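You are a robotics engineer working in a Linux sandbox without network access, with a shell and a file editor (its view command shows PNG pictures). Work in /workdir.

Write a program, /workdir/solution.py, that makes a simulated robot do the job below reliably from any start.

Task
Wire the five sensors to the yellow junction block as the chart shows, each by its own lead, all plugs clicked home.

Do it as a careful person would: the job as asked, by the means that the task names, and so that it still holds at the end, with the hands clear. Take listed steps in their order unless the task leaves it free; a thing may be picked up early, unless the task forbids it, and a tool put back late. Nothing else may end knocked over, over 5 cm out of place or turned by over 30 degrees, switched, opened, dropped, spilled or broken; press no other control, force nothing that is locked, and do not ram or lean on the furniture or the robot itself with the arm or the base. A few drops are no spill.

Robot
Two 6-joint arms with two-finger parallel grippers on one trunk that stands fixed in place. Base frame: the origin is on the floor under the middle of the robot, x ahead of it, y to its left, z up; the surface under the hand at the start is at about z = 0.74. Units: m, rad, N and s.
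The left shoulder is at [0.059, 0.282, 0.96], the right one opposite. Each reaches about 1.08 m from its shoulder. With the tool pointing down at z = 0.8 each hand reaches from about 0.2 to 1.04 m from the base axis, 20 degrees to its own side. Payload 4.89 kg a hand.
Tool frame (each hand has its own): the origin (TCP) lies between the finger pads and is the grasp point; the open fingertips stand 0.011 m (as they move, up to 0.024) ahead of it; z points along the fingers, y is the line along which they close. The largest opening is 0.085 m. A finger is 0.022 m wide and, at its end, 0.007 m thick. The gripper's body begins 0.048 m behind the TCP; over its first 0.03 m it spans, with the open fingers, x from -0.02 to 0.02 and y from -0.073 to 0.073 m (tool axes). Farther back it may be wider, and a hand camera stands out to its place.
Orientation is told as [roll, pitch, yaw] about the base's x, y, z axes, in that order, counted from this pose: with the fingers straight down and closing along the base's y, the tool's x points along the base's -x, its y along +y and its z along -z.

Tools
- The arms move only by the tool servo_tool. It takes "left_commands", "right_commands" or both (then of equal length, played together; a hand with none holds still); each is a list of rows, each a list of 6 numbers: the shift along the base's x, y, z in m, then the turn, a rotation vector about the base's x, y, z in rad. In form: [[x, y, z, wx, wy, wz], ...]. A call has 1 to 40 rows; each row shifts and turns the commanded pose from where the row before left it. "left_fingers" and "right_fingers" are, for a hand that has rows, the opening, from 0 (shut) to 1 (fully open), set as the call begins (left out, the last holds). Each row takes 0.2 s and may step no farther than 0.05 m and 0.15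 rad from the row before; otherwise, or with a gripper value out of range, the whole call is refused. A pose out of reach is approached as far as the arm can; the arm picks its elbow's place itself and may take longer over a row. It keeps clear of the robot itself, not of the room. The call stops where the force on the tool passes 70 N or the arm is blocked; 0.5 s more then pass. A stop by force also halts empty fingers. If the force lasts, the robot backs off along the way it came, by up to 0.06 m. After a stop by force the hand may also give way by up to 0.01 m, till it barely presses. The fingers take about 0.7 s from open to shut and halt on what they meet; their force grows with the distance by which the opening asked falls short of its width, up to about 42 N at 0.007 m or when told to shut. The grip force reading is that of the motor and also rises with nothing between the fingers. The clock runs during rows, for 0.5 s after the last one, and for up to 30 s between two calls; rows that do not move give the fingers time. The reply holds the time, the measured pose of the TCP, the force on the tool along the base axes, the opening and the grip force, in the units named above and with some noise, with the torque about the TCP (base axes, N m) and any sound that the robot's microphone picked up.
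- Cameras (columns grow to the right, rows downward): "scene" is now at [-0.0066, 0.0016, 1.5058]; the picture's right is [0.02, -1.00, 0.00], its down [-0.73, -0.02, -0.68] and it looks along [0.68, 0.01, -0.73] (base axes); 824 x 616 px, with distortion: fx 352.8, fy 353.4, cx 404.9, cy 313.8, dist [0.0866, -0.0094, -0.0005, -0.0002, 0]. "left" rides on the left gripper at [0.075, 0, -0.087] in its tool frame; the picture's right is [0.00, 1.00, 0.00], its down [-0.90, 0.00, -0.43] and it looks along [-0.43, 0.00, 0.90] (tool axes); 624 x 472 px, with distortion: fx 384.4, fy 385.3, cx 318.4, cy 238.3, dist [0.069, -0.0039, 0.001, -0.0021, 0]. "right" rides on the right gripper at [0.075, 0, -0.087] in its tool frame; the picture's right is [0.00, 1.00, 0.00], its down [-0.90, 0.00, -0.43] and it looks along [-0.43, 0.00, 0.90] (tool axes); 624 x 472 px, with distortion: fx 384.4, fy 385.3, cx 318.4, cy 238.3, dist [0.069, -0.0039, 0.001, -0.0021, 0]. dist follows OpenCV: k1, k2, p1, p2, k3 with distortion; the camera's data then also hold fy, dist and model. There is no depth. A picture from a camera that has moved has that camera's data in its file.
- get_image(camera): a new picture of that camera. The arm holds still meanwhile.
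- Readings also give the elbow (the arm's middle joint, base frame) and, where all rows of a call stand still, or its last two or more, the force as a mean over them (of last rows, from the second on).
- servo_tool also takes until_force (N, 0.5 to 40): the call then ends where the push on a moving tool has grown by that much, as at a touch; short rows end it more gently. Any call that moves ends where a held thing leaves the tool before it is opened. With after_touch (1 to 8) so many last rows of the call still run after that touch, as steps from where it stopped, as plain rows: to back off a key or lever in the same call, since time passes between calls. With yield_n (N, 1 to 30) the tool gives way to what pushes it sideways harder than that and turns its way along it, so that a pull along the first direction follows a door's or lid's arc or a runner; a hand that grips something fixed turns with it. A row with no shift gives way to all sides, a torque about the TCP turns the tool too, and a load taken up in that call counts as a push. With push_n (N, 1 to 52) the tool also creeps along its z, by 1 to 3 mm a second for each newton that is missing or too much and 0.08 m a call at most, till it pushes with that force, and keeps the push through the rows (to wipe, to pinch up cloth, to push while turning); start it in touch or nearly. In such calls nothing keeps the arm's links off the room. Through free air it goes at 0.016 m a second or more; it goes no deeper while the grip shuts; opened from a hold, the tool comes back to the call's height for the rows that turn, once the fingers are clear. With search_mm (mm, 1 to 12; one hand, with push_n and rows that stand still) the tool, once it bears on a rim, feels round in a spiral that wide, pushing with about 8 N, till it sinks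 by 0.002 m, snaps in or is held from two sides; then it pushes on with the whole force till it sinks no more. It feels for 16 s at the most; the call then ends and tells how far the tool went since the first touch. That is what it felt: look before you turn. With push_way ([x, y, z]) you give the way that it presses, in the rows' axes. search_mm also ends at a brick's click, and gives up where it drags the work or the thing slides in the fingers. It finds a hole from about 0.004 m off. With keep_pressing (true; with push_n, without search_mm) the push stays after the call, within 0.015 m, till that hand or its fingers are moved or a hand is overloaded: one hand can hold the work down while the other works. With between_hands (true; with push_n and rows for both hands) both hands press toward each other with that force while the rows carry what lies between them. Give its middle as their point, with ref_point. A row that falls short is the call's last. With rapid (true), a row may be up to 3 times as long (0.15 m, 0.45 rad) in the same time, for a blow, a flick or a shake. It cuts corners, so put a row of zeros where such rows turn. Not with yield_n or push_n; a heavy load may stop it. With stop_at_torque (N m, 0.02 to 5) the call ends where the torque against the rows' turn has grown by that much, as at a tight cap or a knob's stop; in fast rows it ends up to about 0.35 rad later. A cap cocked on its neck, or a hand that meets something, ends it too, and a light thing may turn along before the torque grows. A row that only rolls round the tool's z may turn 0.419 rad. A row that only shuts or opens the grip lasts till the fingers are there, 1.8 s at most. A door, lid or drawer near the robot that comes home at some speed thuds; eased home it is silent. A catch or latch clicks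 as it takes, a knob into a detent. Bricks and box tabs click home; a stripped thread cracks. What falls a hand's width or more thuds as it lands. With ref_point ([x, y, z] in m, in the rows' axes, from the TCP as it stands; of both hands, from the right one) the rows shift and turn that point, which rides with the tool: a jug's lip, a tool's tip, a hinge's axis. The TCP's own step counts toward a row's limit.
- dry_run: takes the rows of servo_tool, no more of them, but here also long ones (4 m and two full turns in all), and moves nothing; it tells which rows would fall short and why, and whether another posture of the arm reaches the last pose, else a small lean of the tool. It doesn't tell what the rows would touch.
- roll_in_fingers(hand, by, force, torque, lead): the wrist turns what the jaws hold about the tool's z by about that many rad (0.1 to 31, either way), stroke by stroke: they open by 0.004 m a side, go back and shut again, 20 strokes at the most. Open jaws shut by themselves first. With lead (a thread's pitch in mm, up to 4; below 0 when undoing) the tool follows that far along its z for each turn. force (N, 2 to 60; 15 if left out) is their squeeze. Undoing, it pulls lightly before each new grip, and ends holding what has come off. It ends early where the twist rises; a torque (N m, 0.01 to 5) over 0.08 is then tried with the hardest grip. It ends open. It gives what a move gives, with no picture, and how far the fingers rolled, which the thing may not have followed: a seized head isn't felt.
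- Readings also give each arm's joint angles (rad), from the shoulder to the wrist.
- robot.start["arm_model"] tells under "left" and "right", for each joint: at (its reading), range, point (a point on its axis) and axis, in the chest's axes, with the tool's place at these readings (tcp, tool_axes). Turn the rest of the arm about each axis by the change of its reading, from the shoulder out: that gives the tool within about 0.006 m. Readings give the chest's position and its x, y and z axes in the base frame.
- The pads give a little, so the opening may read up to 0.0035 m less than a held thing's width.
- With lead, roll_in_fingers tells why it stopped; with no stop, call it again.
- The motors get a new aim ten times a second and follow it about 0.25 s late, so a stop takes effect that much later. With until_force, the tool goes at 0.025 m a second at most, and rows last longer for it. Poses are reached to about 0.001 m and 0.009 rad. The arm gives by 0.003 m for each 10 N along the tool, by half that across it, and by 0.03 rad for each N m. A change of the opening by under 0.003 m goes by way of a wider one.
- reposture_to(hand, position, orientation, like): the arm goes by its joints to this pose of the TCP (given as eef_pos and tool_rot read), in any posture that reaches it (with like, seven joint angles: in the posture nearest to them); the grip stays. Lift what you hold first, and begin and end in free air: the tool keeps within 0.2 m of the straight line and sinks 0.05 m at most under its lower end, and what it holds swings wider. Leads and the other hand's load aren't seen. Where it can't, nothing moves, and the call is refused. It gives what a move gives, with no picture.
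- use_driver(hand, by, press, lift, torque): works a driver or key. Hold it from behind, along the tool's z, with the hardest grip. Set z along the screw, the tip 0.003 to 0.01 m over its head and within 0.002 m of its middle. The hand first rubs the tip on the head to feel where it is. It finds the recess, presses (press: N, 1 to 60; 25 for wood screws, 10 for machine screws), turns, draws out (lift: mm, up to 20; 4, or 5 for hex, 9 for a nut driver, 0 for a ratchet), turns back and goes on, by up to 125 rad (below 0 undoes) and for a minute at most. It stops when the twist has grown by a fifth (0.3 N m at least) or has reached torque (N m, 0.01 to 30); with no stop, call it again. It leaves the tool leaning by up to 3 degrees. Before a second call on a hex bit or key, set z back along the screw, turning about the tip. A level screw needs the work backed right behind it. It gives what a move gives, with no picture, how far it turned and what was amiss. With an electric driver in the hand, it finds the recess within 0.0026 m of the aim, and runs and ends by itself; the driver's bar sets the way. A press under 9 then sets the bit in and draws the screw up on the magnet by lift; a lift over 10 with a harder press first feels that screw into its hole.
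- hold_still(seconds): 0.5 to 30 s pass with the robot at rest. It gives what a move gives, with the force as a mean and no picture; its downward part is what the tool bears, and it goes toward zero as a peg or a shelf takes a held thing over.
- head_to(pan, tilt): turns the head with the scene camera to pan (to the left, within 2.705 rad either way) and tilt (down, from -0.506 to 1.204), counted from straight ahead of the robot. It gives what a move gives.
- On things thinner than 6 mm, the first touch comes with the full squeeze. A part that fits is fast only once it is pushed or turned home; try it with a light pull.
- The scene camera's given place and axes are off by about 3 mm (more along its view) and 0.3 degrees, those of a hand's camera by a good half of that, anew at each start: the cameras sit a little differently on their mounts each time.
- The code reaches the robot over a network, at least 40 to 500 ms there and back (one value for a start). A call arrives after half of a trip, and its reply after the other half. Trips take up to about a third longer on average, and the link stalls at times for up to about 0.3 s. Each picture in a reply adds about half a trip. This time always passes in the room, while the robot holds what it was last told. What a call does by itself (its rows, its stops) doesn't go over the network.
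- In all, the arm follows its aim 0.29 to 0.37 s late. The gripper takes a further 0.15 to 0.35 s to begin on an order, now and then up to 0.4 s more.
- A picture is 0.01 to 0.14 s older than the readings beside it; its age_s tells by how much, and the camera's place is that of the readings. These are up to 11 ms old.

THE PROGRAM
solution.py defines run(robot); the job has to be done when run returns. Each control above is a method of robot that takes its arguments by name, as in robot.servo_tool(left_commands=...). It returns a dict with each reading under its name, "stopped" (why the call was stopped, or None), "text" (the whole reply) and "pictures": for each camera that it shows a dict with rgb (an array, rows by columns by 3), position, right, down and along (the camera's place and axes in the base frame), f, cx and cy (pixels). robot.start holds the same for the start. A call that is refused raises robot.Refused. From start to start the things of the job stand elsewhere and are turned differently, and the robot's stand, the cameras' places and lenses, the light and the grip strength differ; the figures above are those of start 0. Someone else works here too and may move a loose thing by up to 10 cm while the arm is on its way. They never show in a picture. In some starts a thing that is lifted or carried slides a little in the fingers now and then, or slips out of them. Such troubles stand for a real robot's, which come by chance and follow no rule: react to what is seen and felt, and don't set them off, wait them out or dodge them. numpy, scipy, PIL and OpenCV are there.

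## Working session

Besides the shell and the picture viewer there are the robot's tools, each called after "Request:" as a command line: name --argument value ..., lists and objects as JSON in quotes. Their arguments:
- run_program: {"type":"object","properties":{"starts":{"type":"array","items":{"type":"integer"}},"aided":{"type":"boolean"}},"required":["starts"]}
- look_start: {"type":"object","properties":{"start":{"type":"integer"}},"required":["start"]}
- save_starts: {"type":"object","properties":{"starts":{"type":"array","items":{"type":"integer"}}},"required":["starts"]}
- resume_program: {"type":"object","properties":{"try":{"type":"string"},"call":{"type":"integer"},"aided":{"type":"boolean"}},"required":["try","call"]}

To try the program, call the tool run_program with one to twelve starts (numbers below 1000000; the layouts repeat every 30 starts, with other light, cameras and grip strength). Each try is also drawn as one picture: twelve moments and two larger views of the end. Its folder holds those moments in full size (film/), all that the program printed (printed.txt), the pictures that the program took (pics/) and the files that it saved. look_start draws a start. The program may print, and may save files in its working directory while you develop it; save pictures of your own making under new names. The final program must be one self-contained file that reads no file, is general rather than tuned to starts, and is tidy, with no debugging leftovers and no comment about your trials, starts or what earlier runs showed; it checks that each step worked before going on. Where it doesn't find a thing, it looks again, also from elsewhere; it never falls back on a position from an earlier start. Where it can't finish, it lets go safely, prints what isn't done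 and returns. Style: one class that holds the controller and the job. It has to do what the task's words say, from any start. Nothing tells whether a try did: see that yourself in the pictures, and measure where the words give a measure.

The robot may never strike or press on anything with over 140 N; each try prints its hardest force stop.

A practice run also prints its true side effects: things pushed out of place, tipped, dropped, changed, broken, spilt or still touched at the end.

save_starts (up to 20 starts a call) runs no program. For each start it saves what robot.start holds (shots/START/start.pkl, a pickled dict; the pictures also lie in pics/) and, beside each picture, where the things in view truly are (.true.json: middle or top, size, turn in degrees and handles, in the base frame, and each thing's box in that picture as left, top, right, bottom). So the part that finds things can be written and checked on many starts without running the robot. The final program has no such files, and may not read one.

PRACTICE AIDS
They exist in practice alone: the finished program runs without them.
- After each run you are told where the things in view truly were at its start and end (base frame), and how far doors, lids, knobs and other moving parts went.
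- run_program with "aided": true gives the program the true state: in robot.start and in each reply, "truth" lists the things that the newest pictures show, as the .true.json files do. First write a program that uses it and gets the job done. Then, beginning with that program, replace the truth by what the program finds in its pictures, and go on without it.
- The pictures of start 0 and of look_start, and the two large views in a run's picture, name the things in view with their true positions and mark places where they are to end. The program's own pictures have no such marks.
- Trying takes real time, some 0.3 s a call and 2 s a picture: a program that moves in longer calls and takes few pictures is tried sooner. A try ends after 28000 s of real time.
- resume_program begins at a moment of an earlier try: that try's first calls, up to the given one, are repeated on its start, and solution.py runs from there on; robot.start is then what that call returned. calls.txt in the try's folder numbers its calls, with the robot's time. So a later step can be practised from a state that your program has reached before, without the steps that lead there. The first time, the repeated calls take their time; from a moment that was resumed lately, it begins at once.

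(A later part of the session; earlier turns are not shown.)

Request:
run_program --starts '[214,215,216,217,218,219,223,225,226,229,234,241]' --aided false

```text
start 214: the program ran to its end; ended at 986 s after 377 calls; force stops 0; side effects: none; picture: runs/036_start214/film.png
truly, at the start (base frame, m): green lead middle [0.502, 0.326, 0.743]; green plug middle [0.49, 0.198, 0.747], turned -175.0 degrees; green plug middle [0.538, 0.203, 0.747], turned 6.0 degrees; orange lead middle [0.766, -0.306, 0.743]; orange plug middle [0.732, -0.182, 0.747], turned 5.0 degrees; orange plug middle [0.779, -0.178, 0.747], turned 5.0 degrees; black lead middle [0.767, 0.402, 0.744]; black plug middle [0.784, 0.279, 0.747], turned -160.0 degrees; black plug middle [0.831, 0.285, 0.747], turned 19.0 degrees; blue lead middle [0.516, -0.198, 0.743]; blue plug middle [0.481, -0.074, 0.747], turned 5.0 degrees; blue plug middle [0.529, -0.07, 0.747], turned -175.0 degrees; red lead middle [0.7, 0.365, 0.746]; red plug middle [0.668, 0.24, 0.747], turned -4.0 degrees; red plug middle [0.714, 0.239, 0.747], turned -1.0 degrees
truly, at the end (base frame, m): green lead middle [0.736, 0.042, 0.828]; green plug middle [0.616, -0.006, 0.789], turned 38.0 degrees; green plug middle [0.75, 0.162, 0.819], turned 95.0 degrees; orange lead middle [0.688, 0.093, 0.804]; orange plug middle [0.616, 0.162, 0.789], turned 33.0 degrees; orange plug middle [0.751, 0.106, 0.819], turned 125.0 degrees; black lead middle [0.634, 0.044, 0.826]; black plug middle [0.615, -0.061, 0.789], turned 179.0 degrees; black plug middle [0.748, 0.05, 0.819], turned 5.0 degrees; blue lead middle [0.71, 0.088, 0.832]; blue plug middle [0.749, -0.006, 0.819], turned 87.0 degrees;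 blue plug middle [0.616, 0.106, 0.789], turned -148.0 degrees; red lead middle [0.726, 0.048, 0.853]; red plug middle [0.617, 0.05, 0.789], turned 170.0 degrees; red plug middle [0.75, -0.062, 0.819], turned -8.0 degrees
Setback: the black plug did not click home.
Done: all five leads are connected.

start 215: the program ran to its end; ended at 944 s after 343 calls; force stops 0; side effects: none; picture: runs/036_start215/film.png
truly, at the start (base frame, m): green lead middle [0.672, 0.23, 0.743]; green plug middle [0.676, 0.102, 0.747], turned -168.0 degrees; green plug middle [0.723, 0.112, 0.747], turned 13.0 degrees; orange lead middle [0.916, -0.436, 0.743]; orange plug middle [0.87, -0.316, 0.747], turned 11.0 degrees; orange plug middle [0.917, -0.308, 0.747], turned 11.0 degrees; black lead middle [0.906, 0.249, 0.743]; black plug middle [0.864, 0.128, 0.747], turned 171.0 degrees; black plug middle [0.912, 0.121, 0.747], turned -8.0 degrees; blue lead middle [0.679, -0.466, 0.743]; blue plug middle [0.732, -0.349, 0.747], turned -35.0 degrees; blue plug middle [0.772, -0.377, 0.747], turned 145.0 degrees; red lead middle [0.793, 0.234, 0.743]; red plug middle [0.766, 0.109, 0.747], turned 179.0 degrees; red plug middle [0.814, 0.108, 0.747], turned -1.0 degrees
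truly, at the end (base frame, m): green lead middle [0.874, -0.107, 0.843]; green plug middle [0.766, -0.156, 0.789], turned 84.0 degrees; green plug middle [0.9, 0.012, 0.819], turned 80.0 degrees; orange lead middle [0.81, -0.072, 0.83]; orange plug middle [0.766, 0.012, 0.789], turned 40.0 degrees; orange plug middle [0.9, -0.044, 0.819], turned 115.0 degrees; black lead middle [0.88, -0.191, 0.823]; black plug middle [0.9, -0.1, 0.819], turned 114.0 degrees; black plug middle [0.766, -0.212, 0.789], turned -41.0 degrees; blue lead middle [0.874, -0.054, 0.839]; blue plug middle [0.766, -0.044, 0.789], turned 138.0 degrees; blue plug middle [0.9, -0.156, 0.819], turned 81.0 degrees; red lead middle [0.838, -0.143, 0.806]; red plug middle [0.766, -0.1, 0.789], turned 155.0 degrees; red plug middle [0.9, -0.213, 0.819], turned 134.0 degrees
Done: all five leads are connected.

start 216: the program ran to its end; ended at 920 s after 348 calls; force stops 0; side effects: none; picture: runs/036_start216/film.png
truly, at the start (base frame, m): green lead middle [0.541, 0.281, 0.743]; green plug middle [0.474, 0.171, 0.747], turned -21.0 degrees; green plug middle [0.518, 0.154, 0.747], turned -21.0 degrees; orange lead middle [0.611, -0.425, 0.743]; orange plug middle [0.652, -0.303, 0.747], turned -29.0 degrees; orange plug middle [0.694, -0.327, 0.747], turned -29.0 degrees; black lead middle [0.766, 0.242, 0.743]; black plug middle [0.713, 0.125, 0.747], turned 166.0 degrees; black plug middle [0.76, 0.114, 0.747], turned -13.0 degrees; blue lead middle [0.41, -0.33, 0.743]; blue plug middle [0.435, -0.204, 0.747], turned -23.0 degrees; blue plug middle [0.48, -0.222, 0.747], turned -23.0 degrees; red lead middle [0.612, 0.261, 0.743]; red plug middle [0.57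, 0.14, 0.747], turned 172.0 degrees; red plug middle [0.618, 0.133, 0.747], turned -7.0 degrees; wiring chart middle [0.887, -0.228, 0.873], turned -95.0 degrees
truly, at the end (base frame, m): green lead middle [0.658, -0.101, 0.842]; green plug middle [0.7, 0.012, 0.819], turned 98.0 degrees; green plug middle [0.566, -0.156, 0.789], turned -59.0 degrees; orange lead middle [0.628, -0.077, 0.836]; orange plug middle [0.7, -0.044, 0.819], turned 62.0 degrees; orange plug middle [0.566, 0.012, 0.789], turned 31.0 degrees; black lead middle [0.683, -0.196, 0.822]; black plug middle [0.566, -0.212, 0.789], turned 23.0 degrees; black plug middle [0.7, -0.1, 0.819], turned 99.0 degrees; blue lead middle [0.678, -0.058, 0.854]; blue plug middle [0.566, -0.044, 0.789], turned 171.0 degrees; blue plug middle [0.7, -0.156, 0.819], turned 22.0 degrees; red lead middle [0.681, -0.112, 0.834]; red plug middle [0.7, -0.212, 0.819], turned 77.0 degrees; red plug middle [0.566, -0.1, 0.789], turned 141.0 degrees
Setback: the orange plug did not click home.
Done: all five leads are connected.

start 217: the program ran to its end; ended at 967 s after 373 calls; force stops 0; side effects: none; picture: runs/036_start217/film.png
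truly, at the start (base frame, m): green lead middle [0.478, 0.361, 0.743]; green plug middle [0.497, 0.234, 0.747], turned -162.0 degrees; green plug middle [0.542, 0.25, 0.747], turned 19.0 degrees; orange lead middle [0.634, -0.271, 0.743]; orange plug middle [0.682, -0.151, 0.747], turned -33.0 degrees; orange plug middle [0.723, -0.177, 0.747], turned -32.0 degrees; black lead middle [0.7, 0.313, 0.743]; black plug middle [0.715, 0.188, 0.747], turned -177.0 degrees; black plug middle [0.762, 0.197, 0.747], turned 19.0 degrees; blue lead middle [0.485, -0.317, 0.743]; blue plug middle [0.531, -0.197, 0.747], turned -32.0 degrees; blue plug middle [0.572, -0.223, 0.747], turned 148.0 degrees; red lead middle [0.68, 0.395, 0.745]; red plug middle [0.587, 0.311, 0.747], turned 149.0 degrees; red plug middle [0.665, 0.255, 0.748], turned 177.0 degrees; wiring chart middle [0.944, 0.074, 0.873], turned -73.0 degrees
truly, at the end (base frame, m): green lead middle [0.724, -0.009, 0.859]; green plug middle [0.616, -0.056, 0.789], turned 8.0 degrees; green plug middle [0.75, 0.113, 0.819], turned 99.0 degrees; orange lead middle [0.679, 0.019, 0.838]; orange plug middle [0.75, 0.056, 0.819], turned 57.0 degrees; orange plug middle [0.616, 0.112, 0.789], turned 33.0 degrees; black lead middle [0.708, -0.097, 0.815]; black plug middle [0.75, 0.0, 0.819], turned 92.0 degrees; black plug middle [0.616, -0.112, 0.789], turned -27.0 degrees; blue lead middle [0.733, 0.046, 0.833]; blue plug middle [0.616, 0.056, 0.789], turned 165.0 degrees; blue plug middle [0.75, -0.055, 0.819], turned 88.0 degrees; red lead middle [0.73, -0.018, 0.82]; red plug middle [0.749, -0.112, 0.819], turned 81.0 degrees; red plug middle [0.616, 0.0, 0.789], turned 135.0 degrees
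Setback: the orange plug did not click home.
Setback: the green plug did not click home.
Done: all five leads are connected.

start 218: the program ran to its end; ended at 872 s after 332 calls; force stops 0; side effects: none; picture: runs/036_start218/film.png
truly, at the start (base frame, m): green lead middle [0.584, 0.153, 0.743]; green plug middle [0.535, 0.037, 0.747], turned 161.0 degrees; green plug middle [0.581, 0.022, 0.747], turned -18.0 degrees; orange lead middle [0.678, -0.381, 0.743]; orange plug middle [0.72, -0.258, 0.747], turned -34.0 degrees; orange plug middle [0.76, -0.285, 0.747], turned -34.0 degrees; black lead middle [0.824, 0.196, 0.743]; black plug middle [0.755, 0.087, 0.747], turned 158.0 degrees; black plug middle [0.8, 0.07, 0.747], turned -22.0 degrees; blue lead middle [0.582, -0.463, 0.743]; blue plug middle [0.605, -0.336, 0.747], turned -21.0 degrees; blue plug middle [0.65, -0.354, 0.747], turned 159.0 degrees; red lead middle [0.654, 0.226, 0.743]; red plug middle [0.612, 0.105, 0.747], turned 171.0 degrees; red plug middle [0.659, 0.098, 0.747], turned -8.0 degrees
truly, at the end (base frame, m): green lead middle [0.737, -0.077, 0.836]; green plug middle [0.8, 0.012, 0.819], turned 91.0 degrees; green plug middle [0.666, -0.156, 0.789], turned 15.0 degrees; orange lead middle [0.74, -0.067, 0.809]; orange plug middle [0.8, -0.044, 0.819], turned 77.0 degrees; orange plug middle [0.666, 0.012, 0.789], turned 35.0 degrees; black lead middle [0.78, -0.194, 0.823]; black plug middle [0.8, -0.1, 0.819], turned 91.0 degrees; black plug middle [0.666, -0.212, 0.789], turned -42.0 degrees; blue lead middle [0.77, -0.051, 0.84]; blue plug middle [0.666, -0.044, 0.789], turned 149.0 degrees; blue plug middle [0.8, -0.156, 0.819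], turned 83.0 degrees; red lead middle [0.764, -0.104, 0.866]; red plug middle [0.8, -0.212, 0.819], turned 158.0 degrees; red plug middle [0.666, -0.1, 0.789], turned 177.0 degrees
Done: all five leads are connected.

start 219: the program ran to its end; ended at 960 s after 335 calls; force stops 0; side effects: none; picture: runs/036_start219/film.png
truly, at the start (base frame, m): green lead middle [0.646, 0.39, 0.743]; green plug middle [0.604, 0.269, 0.747], turned 171.0 degrees; green plug middle [0.652, 0.262, 0.747], turned -8.0 degrees; orange lead middle [0.799, -0.334, 0.743]; orange plug middle [0.789, -0.206, 0.747], turned -6.0 degrees; orange plug middle [0.837, -0.211, 0.747], turned -6.0 degrees; black lead middle [0.776, 0.432, 0.745]; black plug middle [0.826, 0.313, 0.748], turned 21.0 degrees; black plug middle [0.862, 0.339, 0.747], turned 33.0 degrees; blue lead middle [0.634, -0.294, 0.743]; blue plug middle [0.675, -0.172, 0.747], turned -29.0 degrees; blue plug middle [0.717, -0.196, 0.747], turned 150.0 degrees; red lead middle [0.759, 0.373, 0.743]; red plug middle [0.727, 0.248, 0.747], turned 0.0 degrees; red plug middle [0.776, 0.246, 0.747], turned -3.0 degrees
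truly, at the end (base frame, m): green lead middle [0.834, 0.038, 0.844]; green plug middle [0.716, -0.006, 0.789], turned 8.0 degrees; green plug middle [0.85, 0.162, 0.819], turned 94.0 degrees; orange lead middle [0.762, 0.079, 0.824]; orange plug middle [0.716, 0.162, 0.789], turned 37.0 degrees; orange plug middle [0.85, 0.106, 0.819], turned 93.0 degrees; black lead middle [0.836, -0.037, 0.848]; black plug middle [0.717, -0.062, 0.789], turned -44.0 degrees; black plug middle [0.85, 0.05, 0.819], turned -83.0 degrees; blue lead middle [0.807, 0.081, 0.83]; blue plug middle [0.716, 0.106, 0.789], turned 88.0 degrees; blue plug middle [0.85, -0.006, 0.819], turned 86.0 degrees; red lead middle [0.832, 0.033, 0.818]; red plug middle [0.85, -0.062, 0.819], turned 109.0 degrees; red plug middle [0.716, 0.05, 0.789], turned 140.0 degrees
Done: all five leads are connected.

start 223: the program ran to its end; ended at 928 s after 328 calls; force stops 0; side effects: none; picture: runs/036_start223/film.png
truly, at the start (base frame, m): green lead middle [0.742, 0.417, 0.743]; green plug middle [0.654, 0.324, 0.747], turned 147.0 degrees; green plug middle [0.695, 0.298, 0.747], turned -32.0 degrees; orange lead middle [0.81, -0.25, 0.743]; orange plug middle [0.848, -0.128, 0.747], turned -28.0 degrees; orange plug middle [0.891, -0.15, 0.747], turned -28.0 degrees; black lead middle [0.848, 0.304, 0.743]; black plug middle [0.82, 0.178, 0.747], turned 179.0 degrees; black plug middle [0.868, 0.177, 0.747], turned -1.0 degrees; blue lead middle [0.685, -0.306, 0.743]; blue plug middle [0.681, -0.178, 0.747], turned -9.0 degrees; blue plug middle [0.729, -0.186, 0.747], turned 171.0 degrees; red lead middle [0.839, 0.387, 0.745]; red plug middle [0.794, 0.266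, 0.747], turned 171.0 degrees; red plug middle [0.842, 0.259, 0.747], turned 169.0 degrees
truly, at the end (base frame, m): green lead middle [0.872, 0.049, 0.846]; green plug middle [0.767, -0.006, 0.789], turned 48.0 degrees; green plug middle [0.9, 0.162, 0.819], turned 98.0 degrees; orange lead middle [0.827, 0.073, 0.828]; orange plug middle [0.9, 0.107, 0.819], turned -6.0 degrees; orange plug middle [0.766, 0.162, 0.789], turned 33.0 degrees; black lead middle [0.847, -0.018, 0.809]; black plug middle [0.9, 0.05, 0.819], turned 96.0 degrees; black plug middle [0.766, -0.062, 0.789], turned 22.0 degrees; blue lead middle [0.859, 0.078, 0.827]; blue plug middle [0.766, 0.106, 0.789], turned 90.0 degrees; blue plug middle [0.9, -0.006, 0.819], turned 88.0 degrees; red lead middle [0.882, 0.036, 0.815]; red plug middle [0.9, -0.061, 0.819], turned 129.0 degrees; red plug middle [0.766, 0.05, 0.789], turned 134.0 degrees
Done: all five leads are connected.

start 225: the program ran to its end; ended at 991 s after 366 calls; force stops 0; side effects: none; picture: runs/036_start225/film.png
truly, at the start (base frame, m): green lead middle [0.661, 0.257, 0.743]; green plug middle [0.579, 0.159, 0.747], turned 150.0 degrees; green plug middle [0.621, 0.136, 0.747], turned -29.0 degrees; orange lead middle [0.899, -0.387, 0.743]; orange plug middle [0.884, -0.259, 0.747], turned -4.0 degrees; orange plug middle [0.932, -0.263, 0.747], turned -4.0 degrees; black lead middle [0.825, 0.256, 0.744]; black plug middle [0.801, 0.129, 0.747], turned 177.0 degrees; black plug middle [0.844, 0.131, 0.747], turned 179.0 degrees; blue lead middle [0.603, -0.295, 0.743]; blue plug middle [0.595, -0.167, 0.747], turned -7.0 degrees; blue plug middle [0.642, -0.173, 0.747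], turned 173.0 degrees; red lead middle [0.792, 0.281, 0.744]; red plug middle [0.709, 0.184, 0.747], turned 152.0 degrees; red plug middle [0.735, 0.169, 0.747], turned -37.0 degrees; wiring chart middle [1.028, 0.07, 0.873], turned -92.0 degrees
truly, at the end (base frame, m): green lead middle [0.837, -0.059, 0.832]; green plug middle [0.717, -0.106, 0.789], turned 18.0 degrees; green plug middle [0.85, 0.062, 0.819], turned 98.0 degrees; orange lead middle [0.789, -0.011, 0.802]; orange plug middle [0.716, 0.062, 0.789], turned 52.0 degrees; orange plug middle [0.85, 0.006, 0.819], turned 135.0 degrees; black lead middle [0.757, -0.068, 0.826]; black plug middle [0.717, -0.162, 0.789], turned 162.0 degrees; black plug middle [0.85, -0.051, 0.819], turned 137.0 degrees; blue lead middle [0.801, -0.027, 0.809]; blue plug middle [0.85, -0.106, 0.819], turned 88.0 degrees; blue plug middle [0.716, 0.006, 0.789], turned -179.0 degrees; red lead middle [0.825, -0.046, 0.85]; red plug middle [0.716, -0.05, 0.789], turned -8.0 degrees; red plug middle [0.85, -0.162, 0.819], turned -88.0 degrees
Setback: the orange plug has slipped out of the left hand.
Done: all five leads are connected.

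start 226: the program ran to its end; ended at 902 s after 324 calls; force stops 0; side effects: none; picture: runs/036_start226/film.png
truly, at the start (base frame, m): green lead middle [0.545, 0.279, 0.743]; green plug middle [0.485, 0.177, 0.747], turned -33.0 degrees; green plug middle [0.524, 0.149, 0.747], turned -34.0 degrees; orange lead middle [0.774, -0.304, 0.743]; orange plug middle [0.758, -0.177, 0.747], turned -4.0 degrees; orange plug middle [0.806, -0.18, 0.747], turned -3.0 degrees; black lead middle [0.761, 0.403, 0.743]; black plug middle [0.731, 0.278, 0.747], turned 177.0 degrees; black plug middle [0.779, 0.276, 0.747], turned -2.0 degrees; blue lead middle [0.583, -0.288, 0.743]; blue plug middle [0.515, -0.179, 0.747], turned 22.0 degrees; blue plug middle [0.559, -0.161, 0.747], turned -159.0 degrees; red lead middle [0.638, 0.39, 0.743]; red plug middle [0.572, 0.279, 0.747], turned 160.0 degrees; red plug middle [0.618, 0.263, 0.747], turned -19.0 degrees
truly, at the end (base frame, m): green lead middle [0.704, 0.065, 0.821]; green plug middle [0.75, 0.162, 0.819], turned 93.0 degrees; green plug middle [0.616, -0.006, 0.789], turned -7.0 degrees; orange lead middle [0.688, 0.068, 0.835]; orange plug middle [0.75, 0.106, 0.819], turned 100.0 degrees; orange plug middle [0.616, 0.162, 0.789], turned 28.0 degrees; black lead middle [0.692, -0.011, 0.809]; black plug middle [0.75, 0.05, 0.819], turned 96.0 degrees; black plug middle [0.616, -0.062, 0.789], turned 27.0 degrees; blue lead middle [0.711, 0.087, 0.837]; blue plug middle [0.75, -0.006, 0.819], turned 86.0 degrees; blue plug middle [0.616, 0.106, 0.789], turned -131.0 degrees; red lead middle [0.729, 0.047, 0.85]; red plug middle [0.75, -0.062, 0.819], turned 80.0 degrees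; red plug middle [0.616, 0.05, 0.789], turned 175.0 degrees
Done: all five leads are connected.

start 229: the program ran to its end; ended at 1151 s after 443 calls; force stops 0; side effects: none; picture: runs/036_start229/film.png
truly, at the start (base frame, m): green lead middle [0.396, 0.223, 0.741]; green plug middle [0.446, 0.104, 0.747], turned -146.0 degrees; green plug middle [0.485, 0.131, 0.747], turned -146.0 degrees; orange lead middle [0.604, -0.412, 0.743]; orange plug middle [0.582, -0.285, 0.747], turned -1.0 degrees; orange plug middle [0.63, -0.286, 0.747], turned -1.0 degrees; black lead middle [0.72, 0.374, 0.743]; black plug middle [0.683, 0.25, 0.747], turned 174.0 degrees; black plug middle [0.731, 0.246, 0.747], turned -5.0 degrees; blue lead middle [0.433, -0.319, 0.743]; blue plug middle [0.435, -0.19, 0.747], turned -12.0 degrees; blue plug middle [0.482, -0.2, 0.747], turned 168.0 degrees; red lead middle [0.604, 0.347, 0.743]; red plug middle [0.595, 0.219, 0.747], turned -174.0 degrees; red plug middle [0.642, 0.225, 0.747], turned 7.0 degrees; wiring chart middle [0.922, -0.104, 0.873], turned -97.0 degrees
truly, at the end (base frame, m): green lead middle [0.682, -0.004, 0.872]; green plug middle [0.7, 0.112, 0.819], turned 123.0 degrees; green plug middle [0.566, -0.056, 0.789], turned 171.0 degrees; orange lead middle [0.629, 0.037, 0.806]; orange plug middle [0.566, 0.112, 0.789], turned 33.0 degrees; orange plug middle [0.7, 0.056, 0.819], turned 120.0 degrees; black lead middle [0.636, -0.05, 0.808]; black plug middle [0.7, 0.0, 0.819], turned 92.0 degrees; black plug middle [0.566, -0.112, 0.789], turned 80.0 degrees; blue lead middle [0.688, 0.043, 0.836]; blue plug middle [0.567, 0.056, 0.789], turned -178.0 degrees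; blue plug middle [0.7, -0.055, 0.819], turned 89.0 degrees; red lead middle [0.677, -0.001, 0.848]; red plug middle [0.7, -0.112, 0.819], turned 93.0 degrees; red plug middle [0.566, 0.0, 0.789], turned 176.0 degrees
Setback: the green plug did not click home.
Setback: the green plug did not click home.
Setback: the green plug did not click home.
Setback: the green plug did not click home.
Done: all five leads are connected.

start 234: the program ran to its end; ended at 991 s after 379 calls; force stops 0; side effects: none; picture: runs/036_start234/film.png
truly, at the start (base frame, m): green lead middle [0.471, 0.348, 0.743]; green plug middle [0.47, 0.22, 0.747], turned -170.0 degrees; green plug middle [0.518, 0.229, 0.747], turned 11.0 degrees; orange lead middle [0.692, -0.253, 0.743]; orange plug middle [0.705, -0.125, 0.747], turned -16.0 degrees; orange plug middle [0.751, -0.139, 0.747], turned -16.0 degrees; black lead middle [0.697, 0.447, 0.744]; black plug middle [0.712, 0.323, 0.747], turned 20.0 degrees; black plug middle [0.762, 0.331, 0.747], turned 18.0 degrees; blue lead middle [0.617, -0.247, 0.743]; blue plug middle [0.601, -0.12, 0.747], turned -3.0 degrees; blue plug middle [0.649, -0.123, 0.747], turned 176.0 degrees; red lead middle [0.635, 0.434, 0.744]; red plug middle [0.607, 0.309, 0.747], turned 178.0 degrees; red plug middle [0.656, 0.307, 0.747], turned -1.0 degrees
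truly, at the end (base frame, m): green lead middle [0.705, 0.105, 0.814]; green plug middle [0.616, 0.044, 0.789], turned 111.0 degrees; green plug middle [0.749, 0.211, 0.819], turned 94.0 degrees; orange lead middle [0.696, 0.14, 0.804]; orange plug middle [0.75, 0.156, 0.819], turned 8.0 degrees; orange plug middle [0.616, 0.212, 0.789], turned 35.0 degrees; black lead middle [0.692, 0.046, 0.796]; black plug middle [0.751, 0.1, 0.819], turned -76.0 degrees; black plug middle [0.616, -0.012, 0.789], turned -48.0 degrees; blue lead middle [0.714, 0.137, 0.832]; blue plug middle [0.749, 0.043, 0.819], turned 90.0 degrees; blue plug middle [0.616, 0.156, 0.789], turned -132.0 degrees; red lead middle [0.702, 0.09, 0.816]; red plug middle [0.75, -0.011, 0.819], turned 164.0 degrees; red plug middle [0.616, 0.1, 0.789], turned -179.0 degrees
Setback: the black plug did not click home.
Setback: the black plug did not click home.
Done: all five leads are connected.

start 241: the program ran to its end; ended at 961 s after 312 calls; force stops 0; side effects: none; picture: runs/036_start241/film.png
truly, at the start (base frame, m): green lead middle [0.549, 0.324, 0.743]; green plug middle [0.518, 0.199, 0.747], turned 176.0 degrees; green plug middle [0.566, 0.197, 0.747], turned -3.0 degrees; orange lead middle [0.731, -0.381, 0.745]; orange plug middle [0.677, -0.267, 0.747], turned 32.0 degrees; orange plug middle [0.719, -0.262, 0.748], turned -162.0 degrees; black lead middle [0.834, 0.327, 0.743]; black plug middle [0.773, 0.214, 0.747], turned 162.0 degrees; black plug middle [0.818, 0.199, 0.747], turned -18.0 degrees; blue lead middle [0.604, -0.33, 0.743]; blue plug middle [0.531, -0.219, 0.747], turned 26.0 degrees; blue plug middle [0.578, -0.209, 0.747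], turned -158.0 degrees; red lead middle [0.617, 0.364, 0.743]; red plug middle [0.604, 0.236, 0.747], turned -175.0 degrees; red plug middle [0.652, 0.24, 0.747], turned 5.0 degrees; wiring chart middle [0.937, -0.09, 0.873], turned -97.0 degrees
truly, at the end (base frame, m): green lead middle [0.735, -0.011, 0.84]; green plug middle [0.616, -0.056, 0.789], turned 2.0 degrees; green plug middle [0.75, 0.112, 0.819], turned 94.0 degrees; orange lead middle [0.666, 0.014, 0.849]; orange plug middle [0.616, 0.112, 0.789], turned -144.0 degrees; orange plug middle [0.75, 0.056, 0.819], turned -151.0 degrees; black lead middle [0.687, -0.054, 0.808]; black plug middle [0.75, 0.0, 0.819], turned 97.0 degrees; black plug middle [0.616, -0.112, 0.789], turned 67.0 degrees; blue lead middle [0.714, 0.033, 0.831]; blue plug middle [0.75, -0.056, 0.819], turned 87.0 degrees; blue plug middle [0.616, 0.056, 0.789], turned -121.0 degrees; red lead middle [0.731, -0.012, 0.818]; red plug middle [0.75, -0.112, 0.819], turned 82.0 degrees; red plug middle [0.616, 0.0, 0.789], turned 146.0 degrees
Done: all five leads are connected.
```

```bash
cd /workdir && cmp solution.py runs/036_start241/solution.py && cmp solution.py runs/034_start190/solution.py && echo same && cat runs/03[456]_start*/printed.txt | sed -E 's/(green|orange|black|blue|red|left|right) //g; s/row [0-9]+/row/' | sort | uniq -c; echo; echo tries with setback: $(grep -l Setback runs/03[456]_start*/printed.txt | wc -l); echo slips: $(grep -l -E "slipped|left the tool" runs/03[456]_start*/printed.txt | wc -l); echo noclick: $(grep -l "did not click" runs/03[456]_start*/printed.txt | wc -l); grep -n "#" solution.py | grep -v -- "-----"; python - <<'EOF'
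import glob,cv2,numpy as np
ims=[]
for d in sorted(glob.glob('runs/03[56]_start*')):
    fs=sorted(glob.glob(d+'/pics/*.png'))
    im=cv2.imread(fs[-2])[0:400,70:570].copy()
    im=cv2.resize(im,(375,300),interpolation=cv2.INTER_AREA)
    cv2.putText(im,d[-3:],(5,22),0,0.8,(0,0,255),2)
    ims.append(im)
M=np.vstack([np.hstack(ims[i:i+5]+[np.zeros_like(ims[0])]*(5-len(ims[i:i+5]))) for i in range(0,24,5)])
cv2.imwrite('v/end0356.png',M)
EOF
```

```text
same
     36 Done: all five leads are connected.
      1 Setback: the cable was not pinched.
      2 Setback: the hand was stopped: stopped in row (hand): the held thing the tool; the commanded pose is now the measuone.
     23 Setback: the plug did not click home.
      1 Setback: the plug has shifted in the fingers.
      6 Setback: the plug has slipped out of the hand.
      1 Setback: the plug was not gripped well.

tries with setback: 17
slips: 6
noclick: 13
23:# The hand, in its tool frame.
29:# A plug, along its axis from the seam between the coloured body and the metal collar.
34:# Handling: the opening round a plug, how far below one plug's seam the other one's hangs,
35:# and the grips on a plug that hangs or stands (tool frame), the usual one first.
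41:# The table's front edge and its sides, from the block's middle port.
44:# Where to look for loose leads: ahead of and left of the block's middle port, and from how far.
49:# The block and the sensors.
53:# The chart: the length of a lead's bar, and the distance between its rows.
```

View /workdir/v/end0356.png

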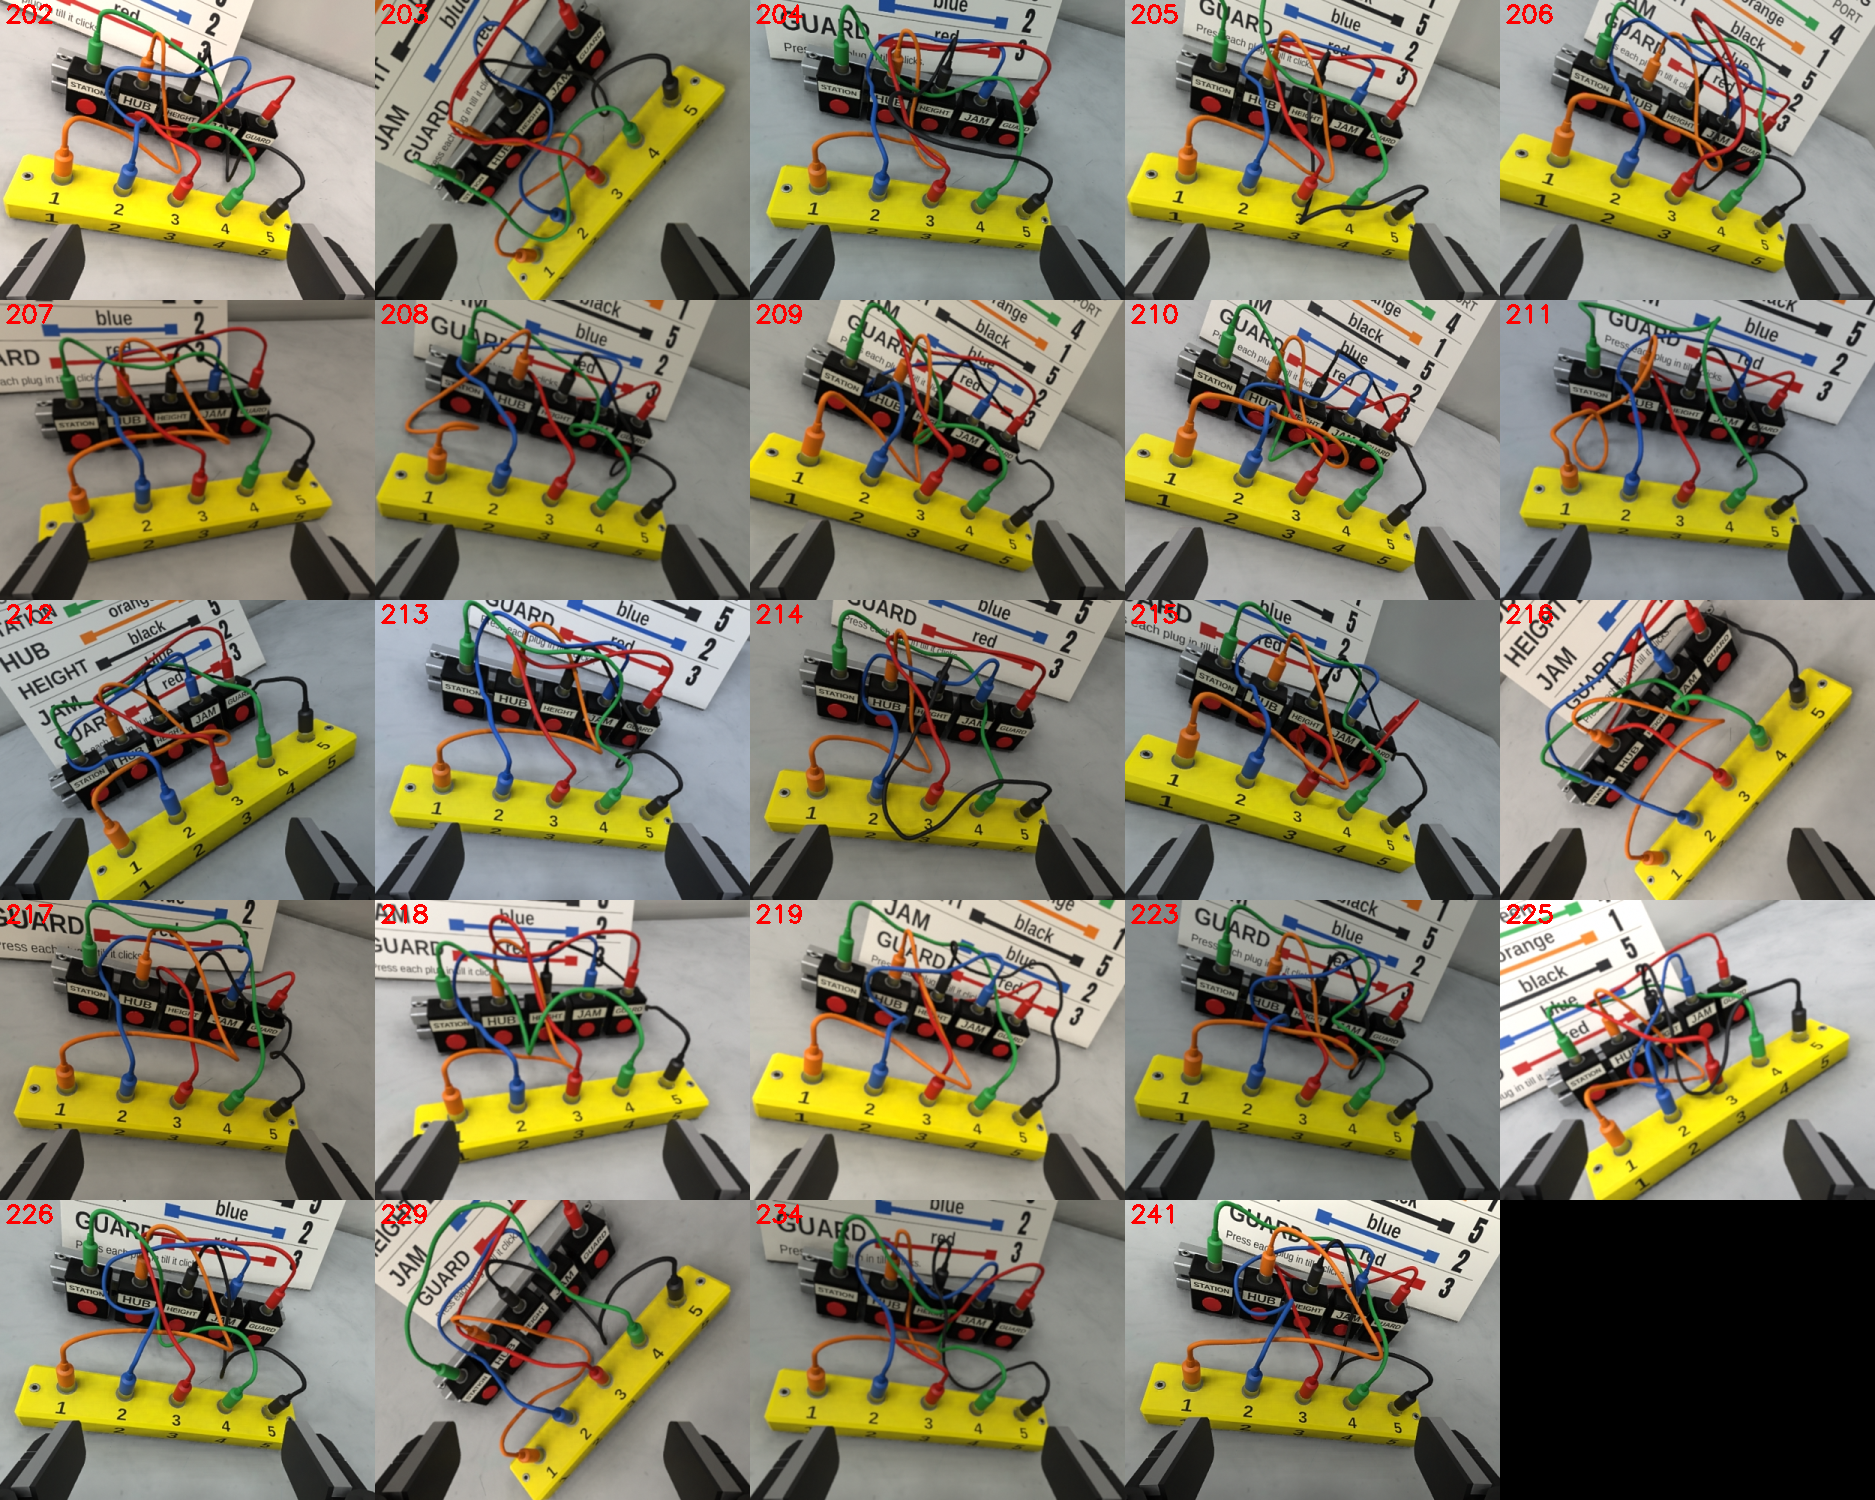

